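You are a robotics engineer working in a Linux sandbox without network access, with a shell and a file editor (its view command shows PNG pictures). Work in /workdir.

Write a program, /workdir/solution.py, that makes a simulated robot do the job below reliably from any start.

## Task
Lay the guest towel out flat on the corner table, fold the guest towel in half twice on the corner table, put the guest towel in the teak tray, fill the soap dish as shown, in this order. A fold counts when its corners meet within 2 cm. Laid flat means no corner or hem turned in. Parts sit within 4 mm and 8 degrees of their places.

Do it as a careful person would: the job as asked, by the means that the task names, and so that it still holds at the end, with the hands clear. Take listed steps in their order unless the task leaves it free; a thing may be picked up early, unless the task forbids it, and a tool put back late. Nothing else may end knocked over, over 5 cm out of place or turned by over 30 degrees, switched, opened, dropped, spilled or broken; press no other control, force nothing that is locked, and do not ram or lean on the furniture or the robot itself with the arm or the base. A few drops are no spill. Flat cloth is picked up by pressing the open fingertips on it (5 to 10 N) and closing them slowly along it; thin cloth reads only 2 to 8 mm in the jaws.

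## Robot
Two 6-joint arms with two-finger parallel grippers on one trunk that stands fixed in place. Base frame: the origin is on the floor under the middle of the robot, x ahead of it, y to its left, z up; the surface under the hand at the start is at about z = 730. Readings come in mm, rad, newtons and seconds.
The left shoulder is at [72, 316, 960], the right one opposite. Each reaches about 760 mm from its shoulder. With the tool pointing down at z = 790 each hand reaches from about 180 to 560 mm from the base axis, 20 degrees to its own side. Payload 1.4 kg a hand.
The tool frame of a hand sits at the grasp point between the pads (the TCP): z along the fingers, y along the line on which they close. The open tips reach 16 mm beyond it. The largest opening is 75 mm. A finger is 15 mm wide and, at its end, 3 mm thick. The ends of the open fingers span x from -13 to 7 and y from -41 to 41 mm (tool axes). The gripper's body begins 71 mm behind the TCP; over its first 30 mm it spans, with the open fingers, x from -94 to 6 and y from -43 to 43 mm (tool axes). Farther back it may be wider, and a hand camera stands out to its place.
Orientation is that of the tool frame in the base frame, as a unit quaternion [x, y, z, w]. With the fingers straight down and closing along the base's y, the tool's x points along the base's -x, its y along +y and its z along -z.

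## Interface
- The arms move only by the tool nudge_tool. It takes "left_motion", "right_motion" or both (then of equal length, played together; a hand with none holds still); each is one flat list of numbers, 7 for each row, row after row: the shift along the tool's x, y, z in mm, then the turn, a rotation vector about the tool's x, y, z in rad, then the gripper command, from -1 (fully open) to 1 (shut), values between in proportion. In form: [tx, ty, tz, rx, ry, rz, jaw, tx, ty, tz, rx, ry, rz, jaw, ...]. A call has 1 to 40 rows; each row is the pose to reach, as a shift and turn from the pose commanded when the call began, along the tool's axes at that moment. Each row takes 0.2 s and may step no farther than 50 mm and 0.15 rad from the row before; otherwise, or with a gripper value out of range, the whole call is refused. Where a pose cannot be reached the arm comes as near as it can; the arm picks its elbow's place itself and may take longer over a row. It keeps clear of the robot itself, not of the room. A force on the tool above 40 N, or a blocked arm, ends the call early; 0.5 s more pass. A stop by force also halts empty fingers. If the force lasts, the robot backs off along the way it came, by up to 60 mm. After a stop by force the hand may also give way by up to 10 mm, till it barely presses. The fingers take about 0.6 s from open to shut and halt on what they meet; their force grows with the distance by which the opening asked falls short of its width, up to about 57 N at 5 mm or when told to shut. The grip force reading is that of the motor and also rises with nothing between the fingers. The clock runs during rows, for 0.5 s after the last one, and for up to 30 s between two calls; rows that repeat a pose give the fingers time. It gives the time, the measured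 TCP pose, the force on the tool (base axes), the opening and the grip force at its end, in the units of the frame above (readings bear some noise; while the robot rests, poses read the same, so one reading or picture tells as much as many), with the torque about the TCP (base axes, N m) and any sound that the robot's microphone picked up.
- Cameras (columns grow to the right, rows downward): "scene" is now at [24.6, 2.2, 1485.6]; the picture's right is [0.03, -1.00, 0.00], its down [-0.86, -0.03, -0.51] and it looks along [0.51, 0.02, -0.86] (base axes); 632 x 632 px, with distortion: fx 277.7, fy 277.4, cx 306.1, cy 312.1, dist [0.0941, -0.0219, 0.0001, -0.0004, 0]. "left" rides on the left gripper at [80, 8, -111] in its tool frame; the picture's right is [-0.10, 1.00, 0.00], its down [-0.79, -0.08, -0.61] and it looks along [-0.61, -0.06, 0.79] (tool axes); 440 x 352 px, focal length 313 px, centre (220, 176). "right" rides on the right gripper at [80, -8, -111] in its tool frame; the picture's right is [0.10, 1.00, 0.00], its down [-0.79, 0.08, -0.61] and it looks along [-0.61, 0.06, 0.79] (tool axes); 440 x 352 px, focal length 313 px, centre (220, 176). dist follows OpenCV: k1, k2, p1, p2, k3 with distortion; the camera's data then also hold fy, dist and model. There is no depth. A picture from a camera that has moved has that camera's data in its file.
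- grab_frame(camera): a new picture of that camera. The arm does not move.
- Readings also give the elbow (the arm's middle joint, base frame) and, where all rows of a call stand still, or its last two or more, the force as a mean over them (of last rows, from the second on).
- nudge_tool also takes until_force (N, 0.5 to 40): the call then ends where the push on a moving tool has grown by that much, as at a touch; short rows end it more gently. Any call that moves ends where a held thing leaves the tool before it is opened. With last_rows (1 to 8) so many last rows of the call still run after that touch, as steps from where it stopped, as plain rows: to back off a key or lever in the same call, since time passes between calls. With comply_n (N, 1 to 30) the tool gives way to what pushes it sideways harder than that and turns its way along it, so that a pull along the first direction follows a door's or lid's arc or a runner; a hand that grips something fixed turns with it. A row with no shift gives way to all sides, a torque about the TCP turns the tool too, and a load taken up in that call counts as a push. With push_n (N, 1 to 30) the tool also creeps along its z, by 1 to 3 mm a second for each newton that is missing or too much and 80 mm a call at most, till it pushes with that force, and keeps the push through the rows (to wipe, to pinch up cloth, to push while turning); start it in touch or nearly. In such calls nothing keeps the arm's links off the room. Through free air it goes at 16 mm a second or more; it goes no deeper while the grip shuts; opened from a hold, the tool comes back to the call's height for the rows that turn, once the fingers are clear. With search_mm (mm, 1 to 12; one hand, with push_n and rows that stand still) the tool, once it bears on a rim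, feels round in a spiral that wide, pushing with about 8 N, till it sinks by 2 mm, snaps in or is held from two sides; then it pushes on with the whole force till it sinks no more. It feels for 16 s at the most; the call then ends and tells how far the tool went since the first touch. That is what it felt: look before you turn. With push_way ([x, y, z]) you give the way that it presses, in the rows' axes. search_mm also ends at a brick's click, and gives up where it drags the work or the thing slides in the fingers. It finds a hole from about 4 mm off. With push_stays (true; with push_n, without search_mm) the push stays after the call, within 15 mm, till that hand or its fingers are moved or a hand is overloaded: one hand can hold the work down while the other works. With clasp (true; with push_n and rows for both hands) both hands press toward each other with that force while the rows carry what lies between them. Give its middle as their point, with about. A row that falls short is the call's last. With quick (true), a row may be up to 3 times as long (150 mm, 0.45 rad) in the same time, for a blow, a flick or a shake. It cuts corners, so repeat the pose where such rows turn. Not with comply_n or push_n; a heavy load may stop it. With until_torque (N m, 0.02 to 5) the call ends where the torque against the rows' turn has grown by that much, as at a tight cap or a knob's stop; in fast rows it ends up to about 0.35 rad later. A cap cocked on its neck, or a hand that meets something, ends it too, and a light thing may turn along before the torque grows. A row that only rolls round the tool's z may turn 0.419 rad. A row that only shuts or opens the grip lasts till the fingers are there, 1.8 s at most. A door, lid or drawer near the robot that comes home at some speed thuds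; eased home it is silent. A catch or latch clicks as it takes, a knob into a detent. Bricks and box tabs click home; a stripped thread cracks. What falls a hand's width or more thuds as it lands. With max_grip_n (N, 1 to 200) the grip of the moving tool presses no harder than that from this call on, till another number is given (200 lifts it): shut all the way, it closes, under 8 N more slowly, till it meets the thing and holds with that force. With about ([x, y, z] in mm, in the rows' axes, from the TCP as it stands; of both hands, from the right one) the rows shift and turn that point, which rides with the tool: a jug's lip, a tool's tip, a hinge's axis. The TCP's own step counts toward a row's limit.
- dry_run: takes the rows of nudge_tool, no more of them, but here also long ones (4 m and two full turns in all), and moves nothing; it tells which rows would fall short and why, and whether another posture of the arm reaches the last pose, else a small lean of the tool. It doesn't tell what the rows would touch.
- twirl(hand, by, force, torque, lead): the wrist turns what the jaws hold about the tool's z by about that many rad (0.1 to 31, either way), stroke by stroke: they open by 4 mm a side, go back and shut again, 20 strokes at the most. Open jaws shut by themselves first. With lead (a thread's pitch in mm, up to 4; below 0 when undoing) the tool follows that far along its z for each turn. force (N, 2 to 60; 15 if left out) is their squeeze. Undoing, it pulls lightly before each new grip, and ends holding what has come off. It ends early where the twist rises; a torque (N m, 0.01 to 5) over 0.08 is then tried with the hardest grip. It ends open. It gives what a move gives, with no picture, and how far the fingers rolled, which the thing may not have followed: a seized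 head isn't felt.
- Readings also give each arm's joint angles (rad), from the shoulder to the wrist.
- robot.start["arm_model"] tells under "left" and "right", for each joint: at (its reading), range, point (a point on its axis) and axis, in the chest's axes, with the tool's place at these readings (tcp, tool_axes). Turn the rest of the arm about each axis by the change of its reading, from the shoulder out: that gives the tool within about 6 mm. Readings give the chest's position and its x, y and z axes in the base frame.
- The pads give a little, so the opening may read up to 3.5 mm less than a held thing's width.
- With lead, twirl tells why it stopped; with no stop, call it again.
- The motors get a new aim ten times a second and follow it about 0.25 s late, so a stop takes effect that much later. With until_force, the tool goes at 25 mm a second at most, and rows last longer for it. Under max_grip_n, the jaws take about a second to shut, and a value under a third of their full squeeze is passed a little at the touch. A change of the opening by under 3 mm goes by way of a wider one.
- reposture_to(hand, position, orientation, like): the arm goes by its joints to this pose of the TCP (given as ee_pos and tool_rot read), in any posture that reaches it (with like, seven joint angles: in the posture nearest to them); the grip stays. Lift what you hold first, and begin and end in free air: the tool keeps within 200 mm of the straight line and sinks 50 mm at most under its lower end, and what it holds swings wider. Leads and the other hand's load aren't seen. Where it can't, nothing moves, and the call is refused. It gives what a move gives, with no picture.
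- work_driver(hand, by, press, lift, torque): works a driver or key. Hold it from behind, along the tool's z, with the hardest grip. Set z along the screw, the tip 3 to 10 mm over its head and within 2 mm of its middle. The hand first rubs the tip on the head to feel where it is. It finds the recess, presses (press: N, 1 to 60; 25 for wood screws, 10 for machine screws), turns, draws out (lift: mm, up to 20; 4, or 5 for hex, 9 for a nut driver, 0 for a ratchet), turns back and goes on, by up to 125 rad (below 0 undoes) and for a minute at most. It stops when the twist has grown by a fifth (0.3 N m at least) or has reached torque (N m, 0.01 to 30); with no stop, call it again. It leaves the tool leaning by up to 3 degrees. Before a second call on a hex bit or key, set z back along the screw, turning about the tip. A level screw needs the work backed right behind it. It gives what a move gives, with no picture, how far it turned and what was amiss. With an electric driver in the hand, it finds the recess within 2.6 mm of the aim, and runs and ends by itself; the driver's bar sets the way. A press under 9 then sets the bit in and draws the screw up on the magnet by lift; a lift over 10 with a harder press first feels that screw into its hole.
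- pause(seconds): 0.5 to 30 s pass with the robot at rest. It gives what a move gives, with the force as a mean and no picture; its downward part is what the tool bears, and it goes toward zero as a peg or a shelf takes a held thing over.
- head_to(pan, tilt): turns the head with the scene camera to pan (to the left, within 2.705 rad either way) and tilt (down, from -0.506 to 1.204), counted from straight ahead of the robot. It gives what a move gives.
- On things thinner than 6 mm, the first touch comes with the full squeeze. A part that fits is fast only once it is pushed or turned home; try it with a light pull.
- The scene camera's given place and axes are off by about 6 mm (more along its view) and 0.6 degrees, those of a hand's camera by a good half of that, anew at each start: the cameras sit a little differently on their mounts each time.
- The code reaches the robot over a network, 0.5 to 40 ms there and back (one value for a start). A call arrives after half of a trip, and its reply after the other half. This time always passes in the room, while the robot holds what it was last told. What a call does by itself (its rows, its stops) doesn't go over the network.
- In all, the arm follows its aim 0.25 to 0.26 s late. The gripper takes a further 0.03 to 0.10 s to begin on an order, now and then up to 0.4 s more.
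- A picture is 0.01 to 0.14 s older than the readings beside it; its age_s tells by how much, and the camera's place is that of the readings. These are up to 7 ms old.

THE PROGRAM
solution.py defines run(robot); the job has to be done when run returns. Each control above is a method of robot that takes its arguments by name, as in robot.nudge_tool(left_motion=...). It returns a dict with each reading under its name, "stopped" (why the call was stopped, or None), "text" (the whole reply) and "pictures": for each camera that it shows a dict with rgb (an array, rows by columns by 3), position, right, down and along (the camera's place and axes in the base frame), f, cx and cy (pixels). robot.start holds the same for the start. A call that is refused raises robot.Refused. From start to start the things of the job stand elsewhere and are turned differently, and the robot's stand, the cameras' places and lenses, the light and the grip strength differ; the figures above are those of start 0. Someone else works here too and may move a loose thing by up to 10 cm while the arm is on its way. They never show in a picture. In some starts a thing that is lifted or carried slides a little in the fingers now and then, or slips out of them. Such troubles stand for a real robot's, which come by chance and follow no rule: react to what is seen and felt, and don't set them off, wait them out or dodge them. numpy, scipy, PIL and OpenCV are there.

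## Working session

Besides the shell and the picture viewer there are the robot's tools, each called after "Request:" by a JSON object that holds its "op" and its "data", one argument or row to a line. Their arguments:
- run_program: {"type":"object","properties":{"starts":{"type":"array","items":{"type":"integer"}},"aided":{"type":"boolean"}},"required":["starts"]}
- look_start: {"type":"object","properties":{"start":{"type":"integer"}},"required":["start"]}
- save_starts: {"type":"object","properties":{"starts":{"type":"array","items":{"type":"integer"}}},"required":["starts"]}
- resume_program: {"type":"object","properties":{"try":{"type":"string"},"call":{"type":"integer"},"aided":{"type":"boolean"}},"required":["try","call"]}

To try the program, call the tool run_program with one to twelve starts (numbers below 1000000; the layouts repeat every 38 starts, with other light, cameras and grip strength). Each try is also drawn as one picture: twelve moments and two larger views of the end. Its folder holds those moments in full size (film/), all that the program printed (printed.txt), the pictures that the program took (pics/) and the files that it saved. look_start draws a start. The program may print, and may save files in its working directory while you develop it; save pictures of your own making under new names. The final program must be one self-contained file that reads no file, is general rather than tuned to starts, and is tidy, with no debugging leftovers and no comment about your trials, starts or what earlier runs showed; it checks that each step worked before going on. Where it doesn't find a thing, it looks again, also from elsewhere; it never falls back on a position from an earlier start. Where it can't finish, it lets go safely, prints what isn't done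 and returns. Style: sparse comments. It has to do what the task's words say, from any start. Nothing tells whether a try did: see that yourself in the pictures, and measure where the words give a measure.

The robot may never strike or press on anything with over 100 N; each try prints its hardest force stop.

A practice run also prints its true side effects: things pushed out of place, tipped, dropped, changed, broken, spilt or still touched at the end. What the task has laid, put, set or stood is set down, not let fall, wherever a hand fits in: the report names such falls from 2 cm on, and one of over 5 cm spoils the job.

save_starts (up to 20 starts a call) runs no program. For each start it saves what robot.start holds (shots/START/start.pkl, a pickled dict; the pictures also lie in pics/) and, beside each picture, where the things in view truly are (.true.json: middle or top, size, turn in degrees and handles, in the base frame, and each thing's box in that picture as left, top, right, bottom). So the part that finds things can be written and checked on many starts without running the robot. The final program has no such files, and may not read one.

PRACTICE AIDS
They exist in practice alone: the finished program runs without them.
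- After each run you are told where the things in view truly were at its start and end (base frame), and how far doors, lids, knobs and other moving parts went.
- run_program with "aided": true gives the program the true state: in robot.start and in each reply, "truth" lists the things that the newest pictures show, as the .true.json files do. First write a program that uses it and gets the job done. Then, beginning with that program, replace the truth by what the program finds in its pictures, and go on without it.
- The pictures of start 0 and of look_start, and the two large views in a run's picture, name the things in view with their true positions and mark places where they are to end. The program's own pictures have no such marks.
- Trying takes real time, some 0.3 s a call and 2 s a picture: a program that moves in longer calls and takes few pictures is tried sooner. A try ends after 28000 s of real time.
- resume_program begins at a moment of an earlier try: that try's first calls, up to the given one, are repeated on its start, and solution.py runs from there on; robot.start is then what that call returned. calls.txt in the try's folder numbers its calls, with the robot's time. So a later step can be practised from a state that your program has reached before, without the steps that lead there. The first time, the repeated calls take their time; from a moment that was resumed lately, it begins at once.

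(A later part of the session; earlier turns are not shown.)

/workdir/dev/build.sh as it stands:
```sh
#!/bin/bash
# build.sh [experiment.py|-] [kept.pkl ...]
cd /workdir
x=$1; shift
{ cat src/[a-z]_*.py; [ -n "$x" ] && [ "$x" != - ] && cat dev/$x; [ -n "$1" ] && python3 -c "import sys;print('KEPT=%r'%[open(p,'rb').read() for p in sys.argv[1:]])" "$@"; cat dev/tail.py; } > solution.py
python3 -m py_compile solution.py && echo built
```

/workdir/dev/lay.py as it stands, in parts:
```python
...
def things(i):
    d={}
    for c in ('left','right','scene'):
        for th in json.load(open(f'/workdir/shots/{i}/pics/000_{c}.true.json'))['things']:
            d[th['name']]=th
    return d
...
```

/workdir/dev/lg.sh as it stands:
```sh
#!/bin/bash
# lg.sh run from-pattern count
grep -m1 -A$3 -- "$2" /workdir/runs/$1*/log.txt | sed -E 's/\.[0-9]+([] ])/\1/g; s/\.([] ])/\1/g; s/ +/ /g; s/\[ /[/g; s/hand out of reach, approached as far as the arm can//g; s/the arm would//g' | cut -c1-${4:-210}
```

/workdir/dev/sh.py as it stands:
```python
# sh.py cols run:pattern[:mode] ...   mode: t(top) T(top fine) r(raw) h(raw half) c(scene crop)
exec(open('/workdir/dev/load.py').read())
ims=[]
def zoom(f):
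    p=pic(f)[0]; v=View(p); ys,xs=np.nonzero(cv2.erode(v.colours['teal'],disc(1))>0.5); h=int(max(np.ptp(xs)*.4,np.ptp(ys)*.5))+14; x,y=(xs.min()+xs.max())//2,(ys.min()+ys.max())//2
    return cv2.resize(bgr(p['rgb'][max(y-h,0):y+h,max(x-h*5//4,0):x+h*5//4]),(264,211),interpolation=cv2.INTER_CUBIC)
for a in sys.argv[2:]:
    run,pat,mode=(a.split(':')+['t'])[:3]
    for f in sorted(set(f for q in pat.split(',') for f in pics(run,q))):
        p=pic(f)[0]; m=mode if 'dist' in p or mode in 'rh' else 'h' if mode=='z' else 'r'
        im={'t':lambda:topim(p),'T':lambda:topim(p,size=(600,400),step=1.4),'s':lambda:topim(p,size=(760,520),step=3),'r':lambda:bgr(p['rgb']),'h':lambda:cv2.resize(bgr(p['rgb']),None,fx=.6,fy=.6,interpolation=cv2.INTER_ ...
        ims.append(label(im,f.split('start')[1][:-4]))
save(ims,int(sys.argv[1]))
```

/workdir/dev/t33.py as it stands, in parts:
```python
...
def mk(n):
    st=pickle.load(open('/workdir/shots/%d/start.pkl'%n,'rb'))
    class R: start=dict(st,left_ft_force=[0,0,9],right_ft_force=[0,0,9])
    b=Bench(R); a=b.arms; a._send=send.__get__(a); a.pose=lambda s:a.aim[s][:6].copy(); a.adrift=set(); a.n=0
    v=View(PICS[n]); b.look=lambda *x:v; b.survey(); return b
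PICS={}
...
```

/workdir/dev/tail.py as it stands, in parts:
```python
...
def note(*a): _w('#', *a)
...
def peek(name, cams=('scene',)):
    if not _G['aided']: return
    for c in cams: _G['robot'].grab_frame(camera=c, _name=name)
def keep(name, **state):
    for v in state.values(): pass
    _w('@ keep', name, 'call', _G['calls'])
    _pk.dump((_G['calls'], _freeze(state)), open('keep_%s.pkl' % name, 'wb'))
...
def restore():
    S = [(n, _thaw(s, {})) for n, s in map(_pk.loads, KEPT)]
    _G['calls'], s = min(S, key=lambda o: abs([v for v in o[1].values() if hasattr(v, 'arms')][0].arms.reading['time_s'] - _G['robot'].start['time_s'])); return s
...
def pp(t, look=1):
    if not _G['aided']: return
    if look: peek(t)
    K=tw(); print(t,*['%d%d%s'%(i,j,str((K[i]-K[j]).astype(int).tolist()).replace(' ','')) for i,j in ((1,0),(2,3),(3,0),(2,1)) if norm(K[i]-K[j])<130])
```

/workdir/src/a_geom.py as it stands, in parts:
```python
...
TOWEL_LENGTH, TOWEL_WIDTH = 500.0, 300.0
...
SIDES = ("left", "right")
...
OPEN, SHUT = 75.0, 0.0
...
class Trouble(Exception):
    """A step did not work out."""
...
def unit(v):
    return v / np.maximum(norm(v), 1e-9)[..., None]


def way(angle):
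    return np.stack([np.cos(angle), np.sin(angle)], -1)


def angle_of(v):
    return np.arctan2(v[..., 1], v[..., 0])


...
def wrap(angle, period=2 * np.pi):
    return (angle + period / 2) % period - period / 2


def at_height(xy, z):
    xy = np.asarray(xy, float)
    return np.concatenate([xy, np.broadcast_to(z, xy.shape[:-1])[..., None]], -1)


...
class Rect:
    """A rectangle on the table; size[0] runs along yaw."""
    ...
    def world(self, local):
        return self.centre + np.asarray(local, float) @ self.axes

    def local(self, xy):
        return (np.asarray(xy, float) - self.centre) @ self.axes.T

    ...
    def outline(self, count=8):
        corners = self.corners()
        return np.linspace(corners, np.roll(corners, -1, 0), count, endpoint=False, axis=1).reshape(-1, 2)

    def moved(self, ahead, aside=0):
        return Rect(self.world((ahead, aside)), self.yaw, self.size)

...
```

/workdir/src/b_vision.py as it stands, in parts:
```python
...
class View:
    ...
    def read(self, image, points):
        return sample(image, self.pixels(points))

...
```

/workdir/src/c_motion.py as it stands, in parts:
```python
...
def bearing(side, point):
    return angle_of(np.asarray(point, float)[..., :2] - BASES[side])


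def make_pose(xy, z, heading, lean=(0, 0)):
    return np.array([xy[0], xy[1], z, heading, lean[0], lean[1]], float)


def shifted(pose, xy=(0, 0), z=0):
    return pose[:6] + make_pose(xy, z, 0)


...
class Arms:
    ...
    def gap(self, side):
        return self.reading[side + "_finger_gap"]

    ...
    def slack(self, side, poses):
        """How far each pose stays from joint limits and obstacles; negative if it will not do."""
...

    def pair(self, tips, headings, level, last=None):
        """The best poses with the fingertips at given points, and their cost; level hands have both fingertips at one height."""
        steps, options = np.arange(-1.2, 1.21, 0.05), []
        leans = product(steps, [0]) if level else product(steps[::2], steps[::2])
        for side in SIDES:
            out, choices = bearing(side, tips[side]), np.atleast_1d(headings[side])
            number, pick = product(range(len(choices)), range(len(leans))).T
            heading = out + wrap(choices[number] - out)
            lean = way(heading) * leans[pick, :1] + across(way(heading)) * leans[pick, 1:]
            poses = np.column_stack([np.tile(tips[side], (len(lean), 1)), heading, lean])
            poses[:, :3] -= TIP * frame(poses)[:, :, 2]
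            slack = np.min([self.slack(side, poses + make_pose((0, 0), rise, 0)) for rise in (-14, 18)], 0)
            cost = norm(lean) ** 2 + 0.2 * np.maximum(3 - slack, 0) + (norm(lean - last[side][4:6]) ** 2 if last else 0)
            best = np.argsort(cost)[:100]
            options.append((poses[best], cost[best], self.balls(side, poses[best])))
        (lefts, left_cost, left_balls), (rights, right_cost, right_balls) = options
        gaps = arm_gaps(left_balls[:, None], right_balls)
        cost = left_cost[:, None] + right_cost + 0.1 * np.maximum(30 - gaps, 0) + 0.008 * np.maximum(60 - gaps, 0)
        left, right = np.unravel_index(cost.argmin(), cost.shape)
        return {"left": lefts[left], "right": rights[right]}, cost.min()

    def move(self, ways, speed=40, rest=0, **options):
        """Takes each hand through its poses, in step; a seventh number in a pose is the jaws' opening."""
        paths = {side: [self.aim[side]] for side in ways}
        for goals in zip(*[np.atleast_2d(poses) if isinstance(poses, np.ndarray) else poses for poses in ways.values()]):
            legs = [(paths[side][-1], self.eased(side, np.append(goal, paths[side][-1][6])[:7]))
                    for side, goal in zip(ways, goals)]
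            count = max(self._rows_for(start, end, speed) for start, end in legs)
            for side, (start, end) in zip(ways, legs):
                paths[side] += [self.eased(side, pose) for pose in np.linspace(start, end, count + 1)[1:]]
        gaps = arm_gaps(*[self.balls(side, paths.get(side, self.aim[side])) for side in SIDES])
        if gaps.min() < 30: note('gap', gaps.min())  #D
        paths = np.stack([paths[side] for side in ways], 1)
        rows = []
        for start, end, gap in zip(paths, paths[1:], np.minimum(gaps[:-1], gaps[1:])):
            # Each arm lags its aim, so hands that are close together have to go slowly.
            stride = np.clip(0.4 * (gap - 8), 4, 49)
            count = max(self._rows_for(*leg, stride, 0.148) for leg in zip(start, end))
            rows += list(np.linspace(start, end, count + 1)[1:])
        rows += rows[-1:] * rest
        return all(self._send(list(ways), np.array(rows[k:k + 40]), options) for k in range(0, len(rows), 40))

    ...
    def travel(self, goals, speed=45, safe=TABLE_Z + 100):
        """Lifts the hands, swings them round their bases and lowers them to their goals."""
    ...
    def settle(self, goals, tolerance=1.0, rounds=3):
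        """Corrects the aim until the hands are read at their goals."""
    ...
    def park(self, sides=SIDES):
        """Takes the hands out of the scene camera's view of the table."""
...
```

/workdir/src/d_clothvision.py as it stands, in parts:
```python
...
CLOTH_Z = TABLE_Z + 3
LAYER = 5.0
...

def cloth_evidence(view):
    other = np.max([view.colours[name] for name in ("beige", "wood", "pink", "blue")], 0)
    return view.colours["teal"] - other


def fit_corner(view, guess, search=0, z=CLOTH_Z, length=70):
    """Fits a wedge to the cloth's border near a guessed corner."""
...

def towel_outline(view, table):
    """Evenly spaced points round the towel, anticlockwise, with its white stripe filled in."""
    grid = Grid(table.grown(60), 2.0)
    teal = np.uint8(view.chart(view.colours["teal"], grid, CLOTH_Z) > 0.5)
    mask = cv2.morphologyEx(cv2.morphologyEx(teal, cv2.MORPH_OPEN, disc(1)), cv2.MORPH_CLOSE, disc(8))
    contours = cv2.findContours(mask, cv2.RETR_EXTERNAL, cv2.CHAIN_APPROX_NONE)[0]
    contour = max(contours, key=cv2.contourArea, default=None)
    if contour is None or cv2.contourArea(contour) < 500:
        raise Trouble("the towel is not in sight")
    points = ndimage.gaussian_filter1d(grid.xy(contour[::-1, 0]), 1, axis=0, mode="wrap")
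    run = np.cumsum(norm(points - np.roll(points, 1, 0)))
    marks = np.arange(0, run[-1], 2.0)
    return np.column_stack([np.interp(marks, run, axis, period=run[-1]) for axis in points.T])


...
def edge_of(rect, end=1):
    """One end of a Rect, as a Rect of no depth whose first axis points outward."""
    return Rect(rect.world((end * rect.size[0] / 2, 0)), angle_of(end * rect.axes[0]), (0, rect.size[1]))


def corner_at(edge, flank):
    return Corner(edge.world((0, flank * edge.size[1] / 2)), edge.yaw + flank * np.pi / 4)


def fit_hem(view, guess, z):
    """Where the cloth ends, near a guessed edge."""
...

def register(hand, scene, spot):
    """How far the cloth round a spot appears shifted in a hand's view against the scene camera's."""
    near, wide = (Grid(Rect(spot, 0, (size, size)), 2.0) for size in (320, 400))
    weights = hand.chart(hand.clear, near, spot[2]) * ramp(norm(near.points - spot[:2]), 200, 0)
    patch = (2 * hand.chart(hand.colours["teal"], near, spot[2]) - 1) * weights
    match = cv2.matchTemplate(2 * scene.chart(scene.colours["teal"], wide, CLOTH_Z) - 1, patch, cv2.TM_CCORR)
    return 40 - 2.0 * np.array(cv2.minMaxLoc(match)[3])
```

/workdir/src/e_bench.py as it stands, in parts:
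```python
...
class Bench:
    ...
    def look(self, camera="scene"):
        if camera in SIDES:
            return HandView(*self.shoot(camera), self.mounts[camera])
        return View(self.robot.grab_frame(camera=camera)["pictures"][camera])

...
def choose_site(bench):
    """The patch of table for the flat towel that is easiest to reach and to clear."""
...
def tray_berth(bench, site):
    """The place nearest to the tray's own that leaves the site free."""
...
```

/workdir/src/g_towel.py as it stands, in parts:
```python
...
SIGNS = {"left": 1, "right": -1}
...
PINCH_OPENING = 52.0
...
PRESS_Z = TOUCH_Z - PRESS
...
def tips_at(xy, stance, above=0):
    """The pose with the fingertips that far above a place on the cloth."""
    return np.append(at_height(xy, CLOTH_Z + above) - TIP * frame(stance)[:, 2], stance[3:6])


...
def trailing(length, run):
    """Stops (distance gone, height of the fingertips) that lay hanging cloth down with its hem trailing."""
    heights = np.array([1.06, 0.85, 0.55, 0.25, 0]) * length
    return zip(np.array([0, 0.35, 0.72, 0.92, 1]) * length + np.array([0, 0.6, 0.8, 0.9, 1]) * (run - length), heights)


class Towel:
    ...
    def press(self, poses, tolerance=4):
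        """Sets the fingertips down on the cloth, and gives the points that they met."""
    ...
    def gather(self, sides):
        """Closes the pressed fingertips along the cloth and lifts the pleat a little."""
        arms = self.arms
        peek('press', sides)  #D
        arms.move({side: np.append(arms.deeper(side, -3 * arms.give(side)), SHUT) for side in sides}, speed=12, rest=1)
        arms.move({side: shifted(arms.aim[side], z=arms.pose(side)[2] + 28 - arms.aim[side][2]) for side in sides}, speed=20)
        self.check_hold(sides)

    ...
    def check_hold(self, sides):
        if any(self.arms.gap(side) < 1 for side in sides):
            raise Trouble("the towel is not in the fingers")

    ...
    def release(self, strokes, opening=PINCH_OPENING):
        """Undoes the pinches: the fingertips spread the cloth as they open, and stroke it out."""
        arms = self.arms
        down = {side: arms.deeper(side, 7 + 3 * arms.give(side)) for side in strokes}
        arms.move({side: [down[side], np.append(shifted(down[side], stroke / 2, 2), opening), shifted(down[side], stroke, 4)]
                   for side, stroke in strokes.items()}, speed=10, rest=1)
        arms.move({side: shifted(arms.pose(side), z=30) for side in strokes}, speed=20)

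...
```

View /workdir/v/s.png

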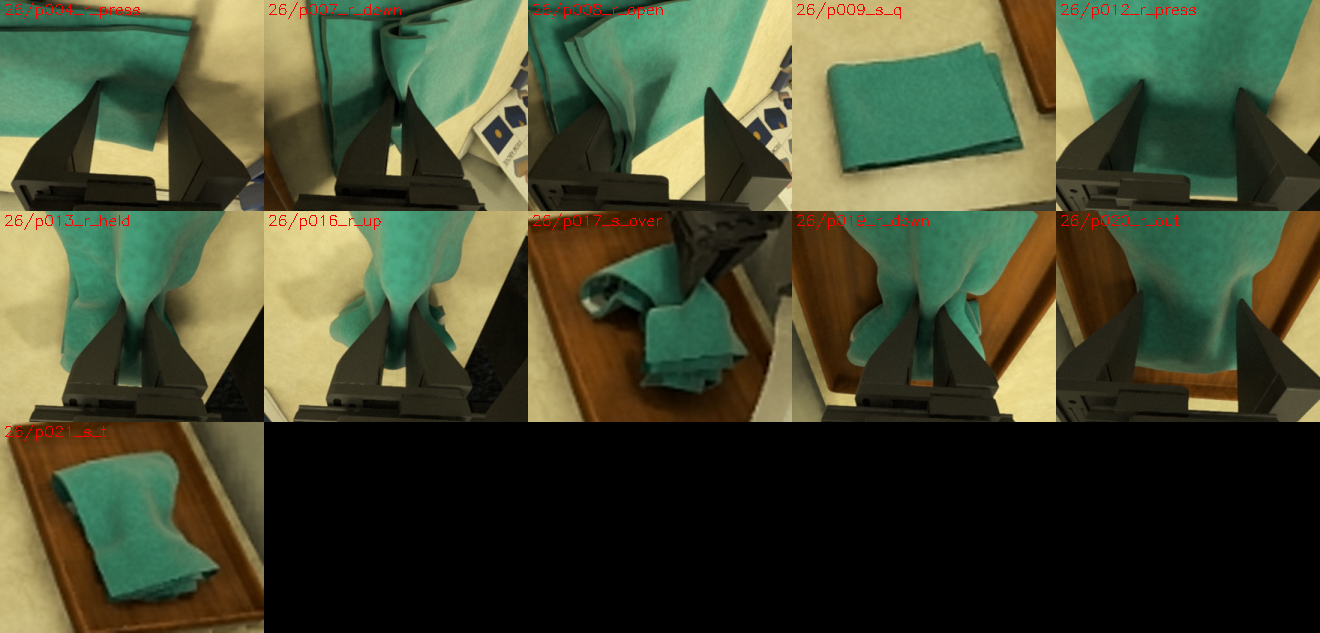

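```bash
cd /workdir; cp src/h_fold.py dev/old3_h_fold.py; cp src/c_motion.py dev/old_c_motion.py; cat > src/h_fold.py <<'EOF'
# ---------------------------------------------------------------- folding

PLEAT = 25.0
FLAP = 54.0
DRAG_LEAN = 0.8
TRAY_FLOOR = 6.0


class Folder(Towel):
    """Folds the flat towel and carries it to the tray."""

    def take_edge(self, edge):
        """Pinches both corners of an edge; gives for each hand its stance, its spot on the edge and its offset."""
        arms, spots, stances, offsets = self.arms, {}, {}, {}
        corners = {side: fit_corner(self.view, corner_at(edge, -SIGNS[side]), 24) for side in SIDES}
        insets = {side: np.array([-PLEAT - 6, 21 * SIGNS[side]]) @ edge.axes for side in SIDES}
        for side in SIDES:
            point = at_height(corners[side].tip + insets[side], PRESS_Z)
            stances[side], _ = arms.stance(side, point, edge.yaw + np.array([1, -1]) * np.pi / 2, cant=0)
        arms.travel({side: np.append(tips_at(corners[side].tip + insets[side], stances[side], 32), PINCH_OPENING) for side in SIDES})
        views = {side: self.bench.look(side) for side in SIDES}
        seen = {side: sure_corner(views[side], corners[side]) for side in SIDES}
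        for side, met in self.press({side: tips_at(seen[side].tip + insets[side], stances[side]) for side in SIDES}, 2).items():
            tip = fit_corner(views[side], seen[side], 12, met[2]).tip
            spots[side] = edge.axes @ (met[:2] - tip)
            offsets[side] = at_height(tip - corners[side].tip, met[2] - CLOTH_Z)
        note('spots', spots, offsets)  #D
        self.gather(SIDES)

        def poses(hem, height, tips=None):
            tips = tips or {side: corner_at(hem, -SIGNS[side]).tip for side in SIDES}
            return {side: tips_at(tips[side] + spots[side] @ hem.axes + offsets[side][:2],
                                  stances[side] + make_pose((0, 0), 0, hem.yaw - edge.yaw), height + offsets[side][2]) for side in SIDES}

        return poses

    def follow(self, stops, **options):
        self.arms.move({side: [stop[side] for stop in stops] for side in stops[0]}, **{"speed": 20, **options})
        self.check_hold(stops[0])

    def fold_lengthwise(self):
        """Lifts the near edge, trails the far half out under it, and sets the corners on the lower ones."""
        box, _ = self.outline()
        edge = edge_of(Rect(box.centre, box.yaw, (TOWEL_WIDTH, TOWEL_LENGTH)), -1)
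        poses = self.take_edge(edge)
        self.follow([poses(edge.moved(ahead), height) for ahead, height in ((-35, 85), (-25, 195), (30, 265))], speed=25, rest=3)
        self.follow([poses(edge.moved(ahead), height) for ahead, height in ((-60, 210), (-145, 140), (-158, 95))], rest=1)
        view = self.bench.look()
        hem = fit_hem(view, edge, CLOTH_Z)
        lower = {side: sure_corner(view, corner_at(hem, -SIGNS[side]), 9).tip + 5 * hem.axes[0] for side in SIDES}
        note('hem', edge.local(hem.centre), np.degrees(hem.yaw - edge.yaw), lower)  #D
        down = poses(hem, 6 + LAYER, lower)
        self.follow([poses(hem.moved(ahead), height) for ahead, height in ((-100, 95), (-55, 72), (-22, 42))] + [down], rest=1)
        self.arms.settle(down, 2, 2)
        self.release({side: np.zeros(2) for side in SIDES})

    def near_corner(self, view, end, layers):
        flank = -np.sign(end.axes[1] @ self.site.axes[0])
        return fit_corner(view, corner_at(end, flank), 21, stack_z(layers), 50)

    def take_end(self, end, layers, aside):
        """Pleats one end against a fingertip that stands on the table, so that all layers are held; gives the pose."""
        arms, corner = self.arms, self.near_corner(self.view, end, layers)
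        ahead = unit(end.centre - corner.tip) @ end.axes[1] * end.axes[1]
        opening = 2 * PLEAT + 3.5 * layers
        inset = aside * ahead - (opening / 2 - 4) * end.axes[0]
        stance, _ = arms.stance("right", at_height(corner.tip + inset, PRESS_Z), angle_of(ahead), cant=0)
        stance[4:] -= (3 * layers - 1) / opening * end.axes[0]
        arms.travel({"right": np.append(tips_at(corner.tip + inset - 35 * ahead, stance, 25 + LAYER * layers), opening)})
        seen = sure_corner(self.bench.look("right"), corner, z=stack_z(layers))
        note('end', seen.tip - corner.tip, seen.fit)  #D
        pose = tips_at(seen.tip + inset, stance, 1.5 * layers)
        arms.move({"right": shifted(pose, z=30)})
        met = self.press({"right": pose}, 1.5)["right"]
        self.gather(["right"])
        return tips_at(met[:2], stance, met[2] - CLOTH_Z)

    def fold_across(self):
        """Turns the strip's right end over on to its left one."""
        arms, aside = self.arms, 60
        box, _ = self.outline()
        strip = Rect(box.centre, box.yaw + np.pi / 2, box.size[::-1])
        start = self.take_end(edge_of(strip, -1), 2, aside)
        pp('held')  #D

        def over(end, back, height, lean=1.0):
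            stance = make_pose((0, 0), 0, start[3] + end.yaw - strip.yaw, -lean * DRAG_LEAN * end.axes[0])
            return {"right": tips_at(end.world((-FLAP - back, end.size[1] / 2 - aside)), stance, height)}

        end = edge_of(strip)
        drag = next((drag for drag in range(0, 300, 10) if arms.slack("right", over(end, drag - 45, 30)["right"])[0] > 0), 300)
        note('drag', drag)  #D
        self.follow([{"right": shifted(start, ahead * strip.axes[0], height)} for ahead, height in ((60, 90), (90 - drag, 120))], rest=1)
        view = self.bench.look()
        end = fit_hem(view, end.moved(20 - drag), stack_z(2))
        corner = self.near_corner(view, end, 2)
        note('end', strip.local(end.centre) - [250 - drag, 0], np.degrees(end.yaw - strip.yaw), corner.tip)  #D
        self.follow([over(end, 200, 150, 0.5), over(end, 80, 95, 0.85), over(end, 35, 55)], rest=1)
        seen = sure_corner(self.bench.look("right"), corner, z=stack_z(2), length=45)
        note('target', seen.tip - corner.tip, seen.fit)  #D
        end.centre += seen.tip - corner_at(end, 1).tip
        self.follow([over(end, 0, 22)], rest=1)
        arms.settle(over(end, 0, 22), 2, 2)
        pp('down')  #D
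        arms.move({"right": np.append(shifted(arms.aim["right"], -21 * end.axes[0], 21), 68)}, speed=12, rest=2)
        arms.move({"right": [shifted(arms.aim["right"], ahead * end.axes[0], rise) for ahead, rise in ((45, 15), (60, 70))]}, speed=15)

    def put_in_tray(self):
        """Lifts the folded towel by the end with the corners and trails it into the tray."""
        arms, tray = self.arms, self.bench.things["tray"]
        box, _ = self.outline()
        piece = Rect(box.centre, box.yaw + np.pi / 2, box.size[::-1])
        start = self.take_end(edge_of(piece), 4, 72)
        pp('held'); print(arms.gap('right')); peek('held', ['right'])  #D
        yaw = self.site.yaw + wrap(tray.yaw - self.site.yaw, np.pi)

        def over(back, height):
            xy = tray.centre + (TOWEL_LENGTH / 4 - 45 - back) * way(yaw)
            return {"right": tips_at(xy, make_pose(xy, 0, yaw - np.pi / 2), TRAY_FLOOR + height)}

        lifted = [{"right": shifted(start, -back * piece.axes[0], height)} for back, height in ((50, 90), (130, 245))]
        self.follow(lifted + [over(205, 240)], rest=3)
        pp('over')  #D
        self.follow([over(205 - gone, height + 16) for gone, height in trailing(185, 205)], speed=15, rest=1)
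        pp('down'); peek('down', ['right']); keep('down', w=self)  #D
        arms.move({"right": np.append(shifted(arms.aim["right"], 20 * way(yaw)), OPEN)}, speed=12, rest=1)
        peek('open', ['right'])  #D
        arms.move({"right": shifted(arms.aim["right"], z=50)}, speed=15)


EOF
python3 - <<'EOF'
p='/workdir/src/d_clothvision.py'; s=open(p).read()
s=s[:s.index('def register(')]
s=s.replace('''def towel_outline(''','''def sure_corner(view, guess, search=33, z=CLOTH_Z, length=70):
    corner = fit_corner(view, guess, search, z, length)
    if corner.fit < 0.15:
        raise Trouble("the towel's corner is not where it was")
    return corner


def towel_outline(''')
s=s.replace('''def cloth_evidence(''','''def stack_z(layers):
    return CLOTH_Z + (layers - 1) * LAYER / 2


def cloth_evidence(''')
open(p,'w').write(s)
p='/workdir/src/c_motion.py'; s=open(p).read()
s=s[:s.index('    def pair(')]+s[s.index('    def move('):]
open(p,'w').write(s)
EOF
cat > dev/x26.py <<'EOF'
def experiment(robot):
    w=restore()['w']; w.__class__=Folder; box,_=w.outline()
    if box.size[0]>250: w.fold_lengthwise(); w.outline(); pp('strip',0); keep('strip',w=w)
    if box.size[1]>400: w.fold_across(); w.outline(); pp('q'); keep('q',w=w)
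    w.put_in_tray(); w.arms.park(); pp('t')
EOF
dev/build.sh x26.py runs/057_start26/keep_done.pkl
```

```text
built
```

Request:
{"op": "resume_program", "data": {
  "try": "057_start26",
  "call": 121,
  "aided": true
}}

```text
start 26: the program ran to its end; ended at 278 s after 50 calls; force stops 0; side effects: none; picture: runs/061_start26/film.png
truly, at the start (base frame, mm): guest towel middle [448.0, -8.0, 753.0], its own corners [[506.0, 82.0, 733.0], [394.0, -41.0, 733.0], [376.0, -168.0, 733.0], [554.0, 72.0, 733.0]], 24% lying open; soap drainer middle [305.0, 369.0, 741.0], turned 118.0 degrees; soap bar middle [314.0, 250.0, 740.0], turned 73.0 degrees; dish lid middle [528.0, 359.0, 756.0], turned -96.0 degrees; soap dish middle [432.0, 320.0, 738.0], turned -90.0 degrees
truly, at the end (base frame, mm): guest towel middle [471.0, -503.0, 748.0], its own corners [[599.0, -428.0, 745.0], [575.0, -430.0, 750.0], [564.0, -423.0, 755.0], [602.0, -425.0, 739.0]], 27% lying open; corner table top [495.0, -70.0, 730.0], turned -90.0 degrees; vanity tray top [471.0, -494.0, 736.0], turned -90.0 degrees; soap drainer middle [305.0, 369.0, 741.0], turned 118.0 degrees; soap bar middle [314.0, 250.0, 740.0], turned 73.0 degrees; dish lid middle [528.0, 359.0, 756.0], turned -96.0 degrees
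held 30[-6,1,-6] 21[-2,-1,-18]
down 10[7,-63,37] 23[10,-79,36] 30[-5,2,-6] 21[-2,-14,-7]
q 10[4,-13,6] 23[3,-23,16] 30[-5,2,-6] 21[-6,-8,4]
held 10[-4,-33,14] 23[-23,-46,51] 30[15,9,-34] 21[-4,-4,3]
10.8
over 10[-54,2,13] 23[-84,32,38] 30[16,-26,-28] 21[-14,4,-3]
down 10[-39,7,2] 23[-64,36,41] 30[12,-22,-37] 21[-13,7,2]
t 10[-24,-2,5] 23[-38,2,16] 30[3,3,-6] 21[-11,7,5]
calls 171 sim 278.3 real 186
```

```bash
cd /workdir; grep -E "^#|^@|!!|Error" runs/061_start26/log.txt | cut -c1-160; python3 dev/sh.py 5 061:007,press,r_held,over,r_down,open,s_q,s_t:z
```

```text
# outline [ 357.5 -104.1] -1.15 [160. 496.] dent 12.28
# outline [ 357.4 -104.3] -1.15 [160.  496.4] dent 12.23
# end [-4.8 -3. ] 0.55
# drag 290
# end [35.2 13.5] 1.15 [ 265.8 -108.8]
# target [ -3.  -33.7] 0.64
# outline [ 345.6 -242.2] 0.39 [159.7 255.3] dent 11.42
@ keep q call 148
# outline [ 346.5 -242.3] 0.19 [161. 255.] dent 13.15
# end [ -6.5 -11.8] 0.66
@ keep down call 166
```

View /workdir/v/s.png

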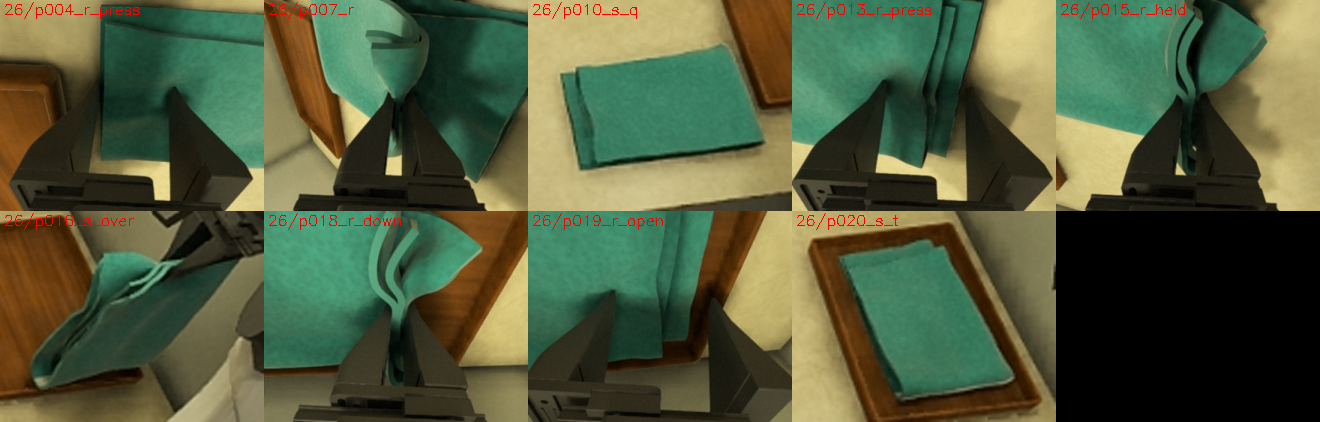

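```bash
cd /workdir/dev; cat > t34.py <<'EOF'
exec(open('t33.py').read().split("if __name__")[0])
b=mk(26); a=b.arms
for x in (300,340,400):
  for y in (-150,-75,0,50,100,150):
    o=[]
    for lx in (0,.2,.4):
        L=np.arange(0,1.1,.05); sl=a.slack('right',np.array([tips_at((x,y),make_pose((0,0),0,0,(lx,-l)),22) for l in L])); o.append('%.2f'%(L[sl>0].max() if (sl>0).any() else -1))
    print(x,y,*o,end=' | ')
  print()
for n in sorted(PICS):
    b=mk(n); s=choose_site(b); t=tray_berth(b,s); print(n,'T',b.table.centre.astype(int),int(np.degrees(b.table.yaw)),'S',s.centre.astype(int),'B',t.centre.astype(int),int(np.degrees(wrap(t.yaw,np.pi))),end='; ' if n%2 else '\n')
EOF
python3 t34.py | tr -s ' ' | sed 's/\[ /[/g'; ./lg.sh 061 "# drag" 11 150; ./lg.sh 061 "s_over" 1 150; ./lg.sh 060 "s_held" 4 150
```

```text
300 -150 0.95 -1.00 -1.00 | 300 -75 0.70 -1.00 -1.00 | 300 0 0.50 -1.00 -1.00 | 300 50 0.35 -1.00 -1.00 | 300 100 0.15 -1.00 -1.00 | 300 150 -1.00 -1.00 -1.00 | 
340 -150 0.85 1.00 1.00 | 340 -75 0.65 0.75 0.85 | 340 0 0.40 0.55 0.65 | 340 50 0.25 0.35 0.50 | 340 100 0.05 0.15 0.30 | 340 150 -1.00 0.00 0.10 | 
400 -150 0.75 0.90 1.00 | 400 -75 0.50 0.65 0.80 | 400 0 0.20 0.40 0.55 | 400 50 0.00 0.20 0.35 | 400 100 -1.00 0.00 0.15 | 400 150 -1.00 -1.00 -1.00 | 
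2 T [504 -180] -2 S [387 -215] B [410 -608] -2
3 T [505 91] 0 S [385 50] B [531 -343] 0; 8 T [547 -109] 1 S [428 -137] B [548 -544] 1
9 T [551 -4] 0 S [431 -44] B [582 -438] 0; 13 T [484 -9] 0 S [374 -49] B [440 -443] 0; 15 T [534 -65] 0 S [414 -105] B [461 -499] 0; 17 T [505 68] 0 S [385 27] B [442 -364] 0; 18 T [447 -324] -1 S [367 -358] B [336 -753] -1
24 T [600 -19] 0 S [479 -58] B [527 -448] 0
25 T [516 21] 0 S [395 -2] B [458 -409] 0; 26 T [502 -66] 0 S [381 -105] B [471 -498] 0
27 T [478 -62] -1 S [382 -100] B [405 -491] -1; 33 T [547 -109] 0 S [427 -149] B [472 -539] 0; 35 T [534 -217] 0 S [414 -258] B [469 -650] 0; # drag 290
136 t229 r n20 [326 -523 871] [-1 -3 5] F [-1 2 0] g 8.3
137 pic p006_s [[265,-115,739],[282,-552,875],[281,-554,858],[260,-114,733]] 0 880.0
# end [35 13] 1 [265 -108]
138 t234 r n21 [324 -185 799 ] [0 -3 -47] F [-1 -1 1] g 7.8
139 pic p007_r
# target [-3 -33] 0.64
140 t235 r n3 [323 -184 771] [0 -4 -47] F [-4 -3 3] g 7.8
141 t236 r n1 [323 -185 768] [0 -3 -48] F [0 1 3] g 7.8
142 t237 r n1 [322 -184 767 ] [0 -3 -48] F [3 1 4] g 7.8
143 pic p008_s_down [[267,-121,739],[274,-184,776],[272,-198,769],[262,-119,733]] 0 785.0
144 t239 r n8 [320 -207 783] [1 -3 -49] F [1 1 1] g 68.3
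163 pic p016_s_over [[374,-440,989],[320,-438,1002],[306,-434,999],[390,-466,961]] 0 1011.0
164 t270 r n25 [546 -487 774] [-89 4 -2] F [-1 0 1] g 10.3
136 pic p005_s_held [[277,95,761],[276,-336,741],[269,-339,734],[277,103,742]] 0 776.0
137 t233 r n26 [334 -298 769 ] [-1 -2 46] F [-1 1 2] g 6.7
138 t234 r n1 [334 -298 767] [-2 -3 46] F [3 1 -1] g 6.9
139 pic p006_s_down [[282,-299,771],[276,-342,741],[268,-345,734],[277,-274,767]] 0 783.0
140 pic p007_r_down
```

```bash
cd /workdir; python3 - <<'EOF'
p='/workdir/src/h_fold.py'; s=open(p).read()
s=s[:s.index('    def fold_across(')]+'''    def fold_across(self):
        """Turns one end of the strip over on to the other."""
        arms, aside = self.arms, 60
        box, _ = self.outline()
        strip = Rect(box.centre, box.yaw + np.pi / 2, box.size[::-1])
        left_end = make_pose(strip.world((TOWEL_LENGTH / 2, 15)), PRESS_Z, box.yaw)
        sense = self.sense = -1 if arms.slack("right", left_end)[0] > 5 else 1
        start, end = self.take_end(edge_of(strip, -sense), 2, aside), edge_of(strip, sense)
        pp('held')  #D

        def over(back, height, lean, nearer=0):
            stance = make_pose((0, 0), 0, start[3] + wrap(end.yaw - strip.yaw, np.pi), -lean * end.axes[0])
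            return {"right": tips_at(end.world((-FLAP - back, sense * (end.size[1] / 2 - aside + nearer))), stance, height)}

        # The layers end level only if the hand leans back as it lets go; the strip is drawn to where it can.
        room = np.clip(205 + strip.gap(self.bench.things["tray"]), 0, 300) * (sense > 0)
        drag, lean = next(((drag, lean) for lean in np.arange(DRAG_LEAN, 0, -0.05) for drag in np.linspace(0, room, 30)
                           if arms.slack("right", over(drag + 10, 22, lean)["right"])[0] > 0), (room, 0))
        note('drag', sense, drag, lean)  #D
        self.follow([{"right": shifted(start, ahead * end.axes[0], height)} for ahead, height in ((60, 90), (75 - drag, 135))], rest=1)
        view = self.bench.look()
        expected = end.moved(-drag)  #D
        end = fit_hem(view, end.moved(20 - drag), stack_z(2))
        corner = self.near_corner(view, end, 2)
        note('end', expected.local(end.centre), np.degrees(end.yaw - expected.yaw), corner.tip)  #D
        self.follow([over(210, 150, 0.5 * lean), over(100, 100, 0.85 * lean), over(45, 60, lean, 28)], rest=1)
        seen = sure_corner(self.bench.look("right"), corner, 42, stack_z(2), 45)
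        note('target', seen.tip - corner.tip, seen.fit)  #D
        end.centre += seen.tip - corner_at(end, sense).tip
        self.follow([over(35, 55, lean), over(0, 22, lean)], rest=1)
        arms.settle(over(0, 22, lean), 2, 2)
        pp('down'); peek('down', ['right'])  #D
        arms.move({"right": np.append(shifted(arms.aim["right"], -21 * end.axes[0], 30 * np.sin(lean)), 68)}, speed=12, rest=2)
        arms.move({"right": [shifted(arms.aim["right"], ahead * end.axes[0], rise) for ahead, rise in ((45, 15), (60, 70))]}, speed=15)

    def put_in_tray(self):
        """Lifts the folded towel by the end with the corners and trails it into the tray."""
        arms, tray = self.arms, self.bench.things["tray"]
        box, _ = self.outline()
        end = edge_of(Rect(box.centre, box.yaw + np.pi / 2, box.size[::-1]), self.sense)
        start = self.take_end(end, 4, 72)
        pp('held'); print(arms.gap('right')); peek('held', ['right'])  #D
        inward = way(self.site.yaw + wrap(tray.yaw - self.site.yaw, np.pi))

        def over(back, height):
            xy = tray.centre + (back + 45 - TOWEL_LENGTH / 4) * inward
            heading = min(angle_of(inward) + self.sense * np.pi / 2, bearing("right", xy) + 1.9)
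            return {"right": tips_at(xy, make_pose(xy, 0, heading, 0.2 * inward), TRAY_FLOOR + height)}

        lifted = [{"right": shifted(start, -back * end.axes[0], height)} for back, height in ((50, 90), (130, 245))]
        self.follow(lifted + [over(205, 240)], rest=3)
        pp('over')  #D
        self.follow([over(205 - gone, height + 16) for gone, height in trailing(185, 205)], speed=15, rest=1)
        pp('down'); peek('down', ['right']); keep('down', w=self)  #D
        arms.move({"right": np.append(shifted(arms.aim["right"], -20 * inward), OPEN)}, speed=12, rest=1)
        peek('open', ['right'])  #D
        arms.move({"right": shifted(arms.aim["right"], z=50)}, speed=15)


'''
s=s.replace('FLAP = 54.0','FLAP = 41.0')
open(p,'w').write(s)
EOF
dev/build.sh x26.py runs/057_start26/keep_done.pkl runs/049_start25/keep_flat.pkl
```

```text
built
```

Request:
{"op": "resume_program", "data": {
  "try": "057_start26",
  "call": 121,
  "aided": true
}}

```text
start 26: the program ran to its end; ended at 285 s after 52 calls; force stops 0; side effects: none; picture: runs/062_start26/film.png
truly, at the start (base frame, mm): guest towel middle [448.0, -8.0, 753.0], its own corners [[506.0, 82.0, 733.0], [394.0, -41.0, 733.0], [376.0, -168.0, 733.0], [554.0, 72.0, 733.0]], 24% lying open; soap drainer middle [305.0, 369.0, 741.0], turned 118.0 degrees; soap bar middle [314.0, 250.0, 740.0], turned 73.0 degrees; dish lid middle [528.0, 359.0, 756.0], turned -96.0 degrees; soap dish middle [432.0, 320.0, 738.0], turned -90.0 degrees
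truly, at the end (base frame, mm): guest towel middle [464.0, -495.0, 748.0], its own corners [[335.0, -545.0, 745.0], [340.0, -552.0, 748.0], [353.0, -559.0, 755.0], [333.0, -553.0, 739.0]], 26% lying open; corner table top [495.0, -70.0, 730.0], turned -90.0 degrees; vanity tray top [471.0, -494.0, 736.0], turned -90.0 degrees; soap drainer middle [305.0, 369.0, 741.0], turned 118.0 degrees; soap bar middle [314.0, 250.0, 740.0], turned 73.0 degrees; dish lid middle [528.0, 359.0, 756.0], turned -96.0 degrees
held 30[-6,1,-6] 21[-5,1,-7]
down 10[9,-52,44] 23[7,-56,46] 30[-6,2,-6] 21[-8,-2,-4]
q 10[0,-2,6] 23[-5,-19,16] 30[-5,2,-6] 21[-10,-15,4]
held 10[-21,-11,26] 23[-20,-30,49] 30[-7,5,-24] 21[-6,-14,-1]
12.4
over 10[0,-18,16] 23[25,-29,41] 30[-8,0,-19] 21[17,-11,6]
down 10[6,-21,18] 23[24,-29,55] 30[-5,-1,-37] 21[13,-9,0]
t 10[5,-7,3] 23[20,-6,16] 30[-2,-8,-6] 21[13,-7,7]
calls 173 sim 284.8 real 281
```

Request:
{"op": "resume_program", "data": {
  "try": "049_start25",
  "call": 101,
  "aided": true
}}

```text
start 25: the program ran to its end; ended at 285 s after 72 calls; force stops 0; side effects: none; picture: runs/063_start25/film.png
truly, at the start (base frame, mm): guest towel middle [436.0, 102.0, 753.0], its own corners [[485.0, 196.0, 733.0], [386.0, 62.0, 733.0], [380.0, -64.0, 733.0], [536.0, 188.0, 733.0]], 23% lying open; corner table top [495.0, 30.0, 730.0], turned -90.0 degrees; soap drainer middle [321.0, 520.0, 741.0], turned 65.0 degrees; soap bar middle [294.0, 379.0, 740.0], turned 132.0 degrees; dish lid middle [526.0, 464.0, 756.0], turned -100.0 degrees; soap dish middle [432.0, 420.0, 738.0], turned -90.0 degrees
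truly, at the end (base frame, mm): guest towel middle [448.0, -404.0, 751.0], its own corners [[344.0, -443.0, 744.0], [333.0, -473.0, 755.0], [339.0, -476.0, 763.0], [334.0, -464.0, 739.0]], 24% lying open; corner table top [495.0, 30.0, 730.0], turned -90.0 degrees; vanity tray top [451.0, -406.0, 736.0], turned -89.0 degrees; soap drainer middle [321.0, 520.0, 741.0], turned 65.0 degrees; soap bar middle [294.0, 379.0, 740.0], turned 132.0 degrees; dish lid middle [526.0, 464.0, 756.0], turned -100.0 degrees
strip 30[-35,5,-3] 21[0,-3,-10]
held 30[-35,4,-3] 21[7,3,-13]
down 10[-17,-50,46] 23[20,-65,38] 30[-35,3,-3] 21[2,-12,-11]
q 10[-23,9,20] 23[14,0,29] 30[-35,2,-3] 21[2,-7,6]
held 10[-16,16,9] 23[-1,-3,37] 30[-22,15,-18] 21[-7,-4,10]
13.8
over 10[-12,-16,12] 23[11,-6,38] 30[-15,-17,-12] 21[8,-7,14]
down 10[-9,-16,7] 23[8,0,26] 30[-13,-20,-5] 21[4,-4,14]
t 10[-11,-30,11] 23[5,-12,24] 30[-10,-21,-5] 21[6,-3,8]
calls 173 sim 285.2 real 376
```

```bash
cd /workdir; grep -hE "^# [^o]|^@|!!|Error" runs/06[23]_*/log.txt | cut -c1-140; python3 dev/sh.py 5 062:r_held,open,s_q,s_t,01?_r_press:z 063:r_held,open,s_q,s_t,02?_r_press:z
```

```text
# end [-5.2 -3.2] 0.56
# drag 1 228.55 0.75
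# end [6.3 6.5] 0.0 [273.5 -76.4]
# target [ -3.  -15.5] 0.6
@ keep q call 149
# end [ -8.5 -13.2] 0.49
@ keep down call 168
# spots {'left': array([-30.2,  22.6]), 'right': array([-32.2, -21.5])} {'left': array([-9. , -1.8,  3.1]), 'right': array([-15. ,   3.8,  -
# hem [-9.5  1.3] 0.0 {'left': array([303.1, 252.7]), 'right': array([ 296.6, -248.5])}
@ keep strip call 124
# end [-7.  3.] 0.61
# drag 1 247.61 0.5
# end [-0.5  4.3] 2.29 [294.3   5.4]
# target [-6.  -0.8] 0.79
@ keep q call 149
# end [-7.8 -2. ] 0.64
@ keep down call 168
```

View /workdir/v/s.png

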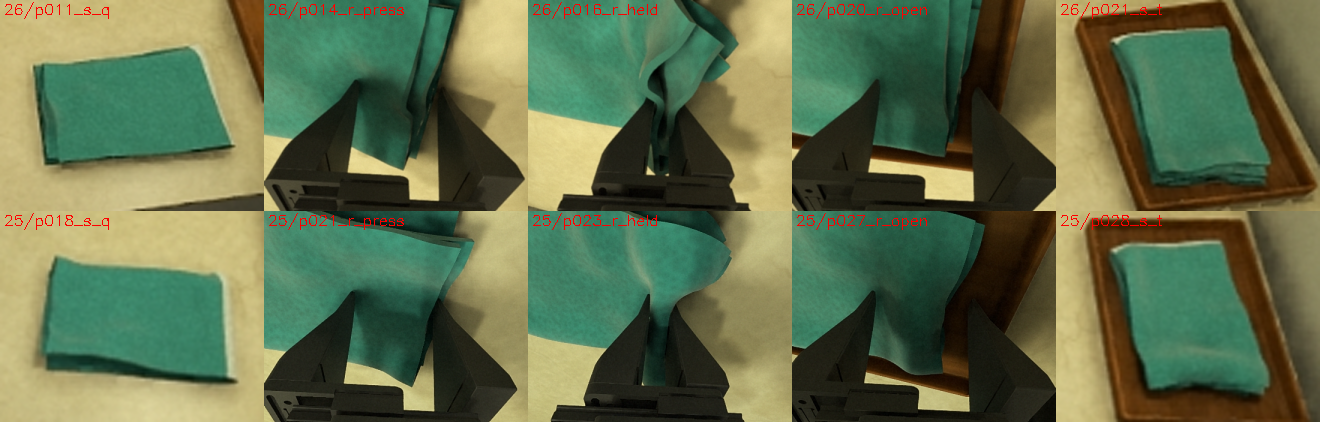

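```bash
cd /workdir; dev/lg.sh 063 "p003_r" 26 150 | sed 's/ r n.*//' | grep -v "^#"; python3 dev/sh.py 5 063:002,004,005,006,007,013:z 062:004,r_down,007:z
```

```text
(no output)
```

View /workdir/v/s.png

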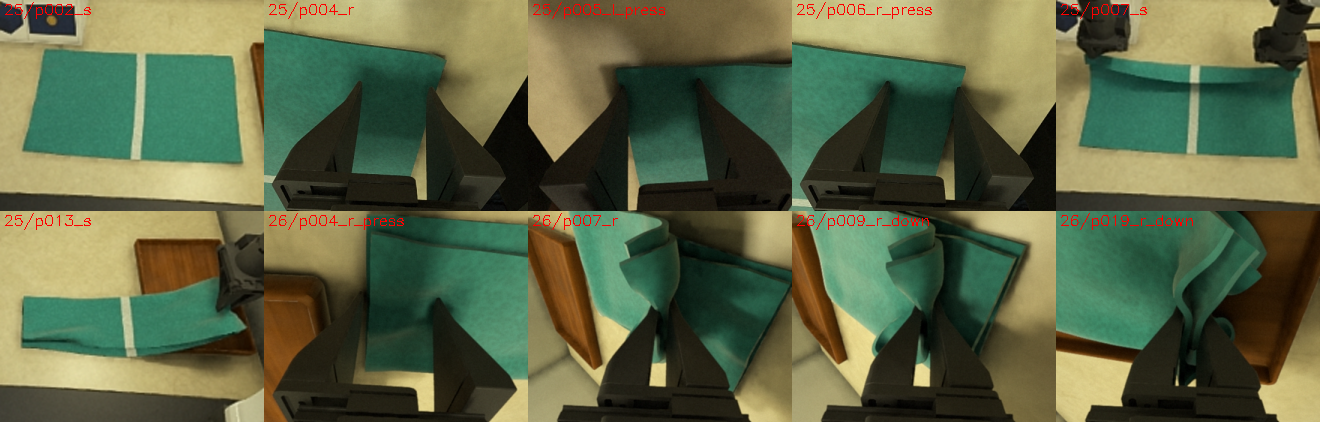

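```bash
cd /workdir; dev/lg.sh 063 "p004_r" 22 170 | grep -v "^#"; dev/lg.sh 057 "p007_s" 16 170 | grep -v "^#"; python3 dev/sh.py 4 063:008:T
```

```text
106 pic p004_r
107 t188 l n3 [321 231 766] [-91 2 3] F [1 1 2] g 52 r n3 [308 -223 766] [89 -1 0] F [0 0 1] g 52.4
108 t189 l n3 [320 232 752] [-90 2 4] F [-3 2 9] g 52 r n3 [307 -223 749] [89 -1 0] F [-2 -1 4] g 52.4
109 t190 r n1 [307 -223 748] [89 0 0] F [-1 0 6] g 52.4
110 t190 r n1 [307 -223 748] [89 0 -1] F [-3 -1 10] g 52.4
111 pic p005_l_press
112 pic p006_r_press
113 t194 l n6 [324 232 752] [-91 3 4] F [0 -1 6] g 3 r n6 [309 -224 748] [89 0 -1] F [0 -1 6] g 4.1
114 t195 l n2 [321 232 780 ] [-91 2 4] F [0 -1 -3] g 3 r n2 [305 -224 774] [89 -1 -1] F [0 1 -2] g 4.1
115 t198 l n15 [288 228 1015] [-91 2 3] F [0 0 -1] g 3 r n15 [276 -222 1011] [90 -1 -1] F [1 0 -1] g 4.1
116 t202 l n16 [477 225 850] [-91 2 3] F [0 -1 0] g 3 r n16 [463 -223 845] [89 -1 0] F [-1 -1 0] g 4.1
117 pic p007_s [[470,246,815],[452,-239,817],[294,-246,733],[297,251,736]] 0 843.0
118 t205 l n12 [332 225 766] [-91 3 3] F [2 0 3] g 3 r n12 [316 -222 760] [90 0 0] F [1 0 1] g 4.1
119 t206 l n1 [325 229 764] [-91 3 4] F [-1 0 3] g 3 r n1 [314 -222 758] [89 -1 0] F [-1 0 2] g 4.1
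120 t207 l n1 [324 229 763 ] [-91 2 3] F [-2 0 5] g 3 r n1 [314 -223 758] [89 -1 0] F [1 0 1] g 4.1
121 t210 l n9 [314 231 758] [-90 0 4] F [0 0 5] g 51 r n9 [310 -225 754] [89 -1 -1] F [1 0 1] g 51.9
122 t211 l n2 [312 233 786] [-91 0 4] F [0 0 -2] g 51 r n2 [309 -225 782] [89 -1 -1] F [0 0 -1] g 51.9
123 t217 l n27 [333 487 1206] [34 69 52] F [0 -1 -1] g 51 r n27 [390 -299 1208 ] [0 85 0] F [0 1 0] g 51.9
124 pic p008_s [[344,245,739],[285,-242,743],[285,-245,733],[309,250,736]] 0 757.0
@ keep strip call 124
107 pic p007_s [[442,136,817],[446,-355,817],[280,-352,734],[279,139,733]] 0 845.0
108 t193 l n9 [326 103 792] [-91 3 -1] F [2 -1 1] g 3 r n9 [335 -325 793] [-91 -4 0] F [2 0 -1] g 3.9
109 t194 l n4 [303 103 763] [-91 3 -2] F [1 0 0] g 3 r n4 [314 -325 761] [-91 -3 0] F [0 0 1] g 3.9
110 t195 l n1 [302 104 762] [-91 3 -1] F [1 1 0] g 3 r n1 [308 -326 757] [-91 -4 0] F [-1 0 2] g 3.9
111 pic p008_s_down [[298,139,737],[295,-350,739],[272,-352,734],[275,142,733]] 0 757.0
112 pic p009_l_down
113 pic p010_r_down
114 t203 l n10 [298 106 757] [-91 3 -1] F [-1 2 2] g 52 r n10 [305 -326 752 ] [-91 -4 0] F [1 0 0] g 52.0
115 t204 l n2 [299 107 784] [-91 3 -1] F [2 -3 -4] g 52 r n2 [303 -326 780] [-91 -4 0] F [0 1 -2] g 52.2
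116 pic p011_l_free
117 pic p012_r_free
118 t205 l n1 [300 105 792] [-91 2 -1] F [-1 0 -2] g 52 r n1 [308 -327 791] [-91 -4 0] F [4 -2 -3] g 52.2
119 t206 l n2 [301 153 844] [-91 2 -1] F [0 -1 -2] g 52 r n2 [307 -376 842] [-91 -4 1] F [1 0 -2] g 52.2
120 t212 l n26 [333 485 1208] [34 72 50] F [0 0 0] g 52 r n26 [382 -369 1208] [-12 80 -18] F [-1 0 -1] g 52.2
```

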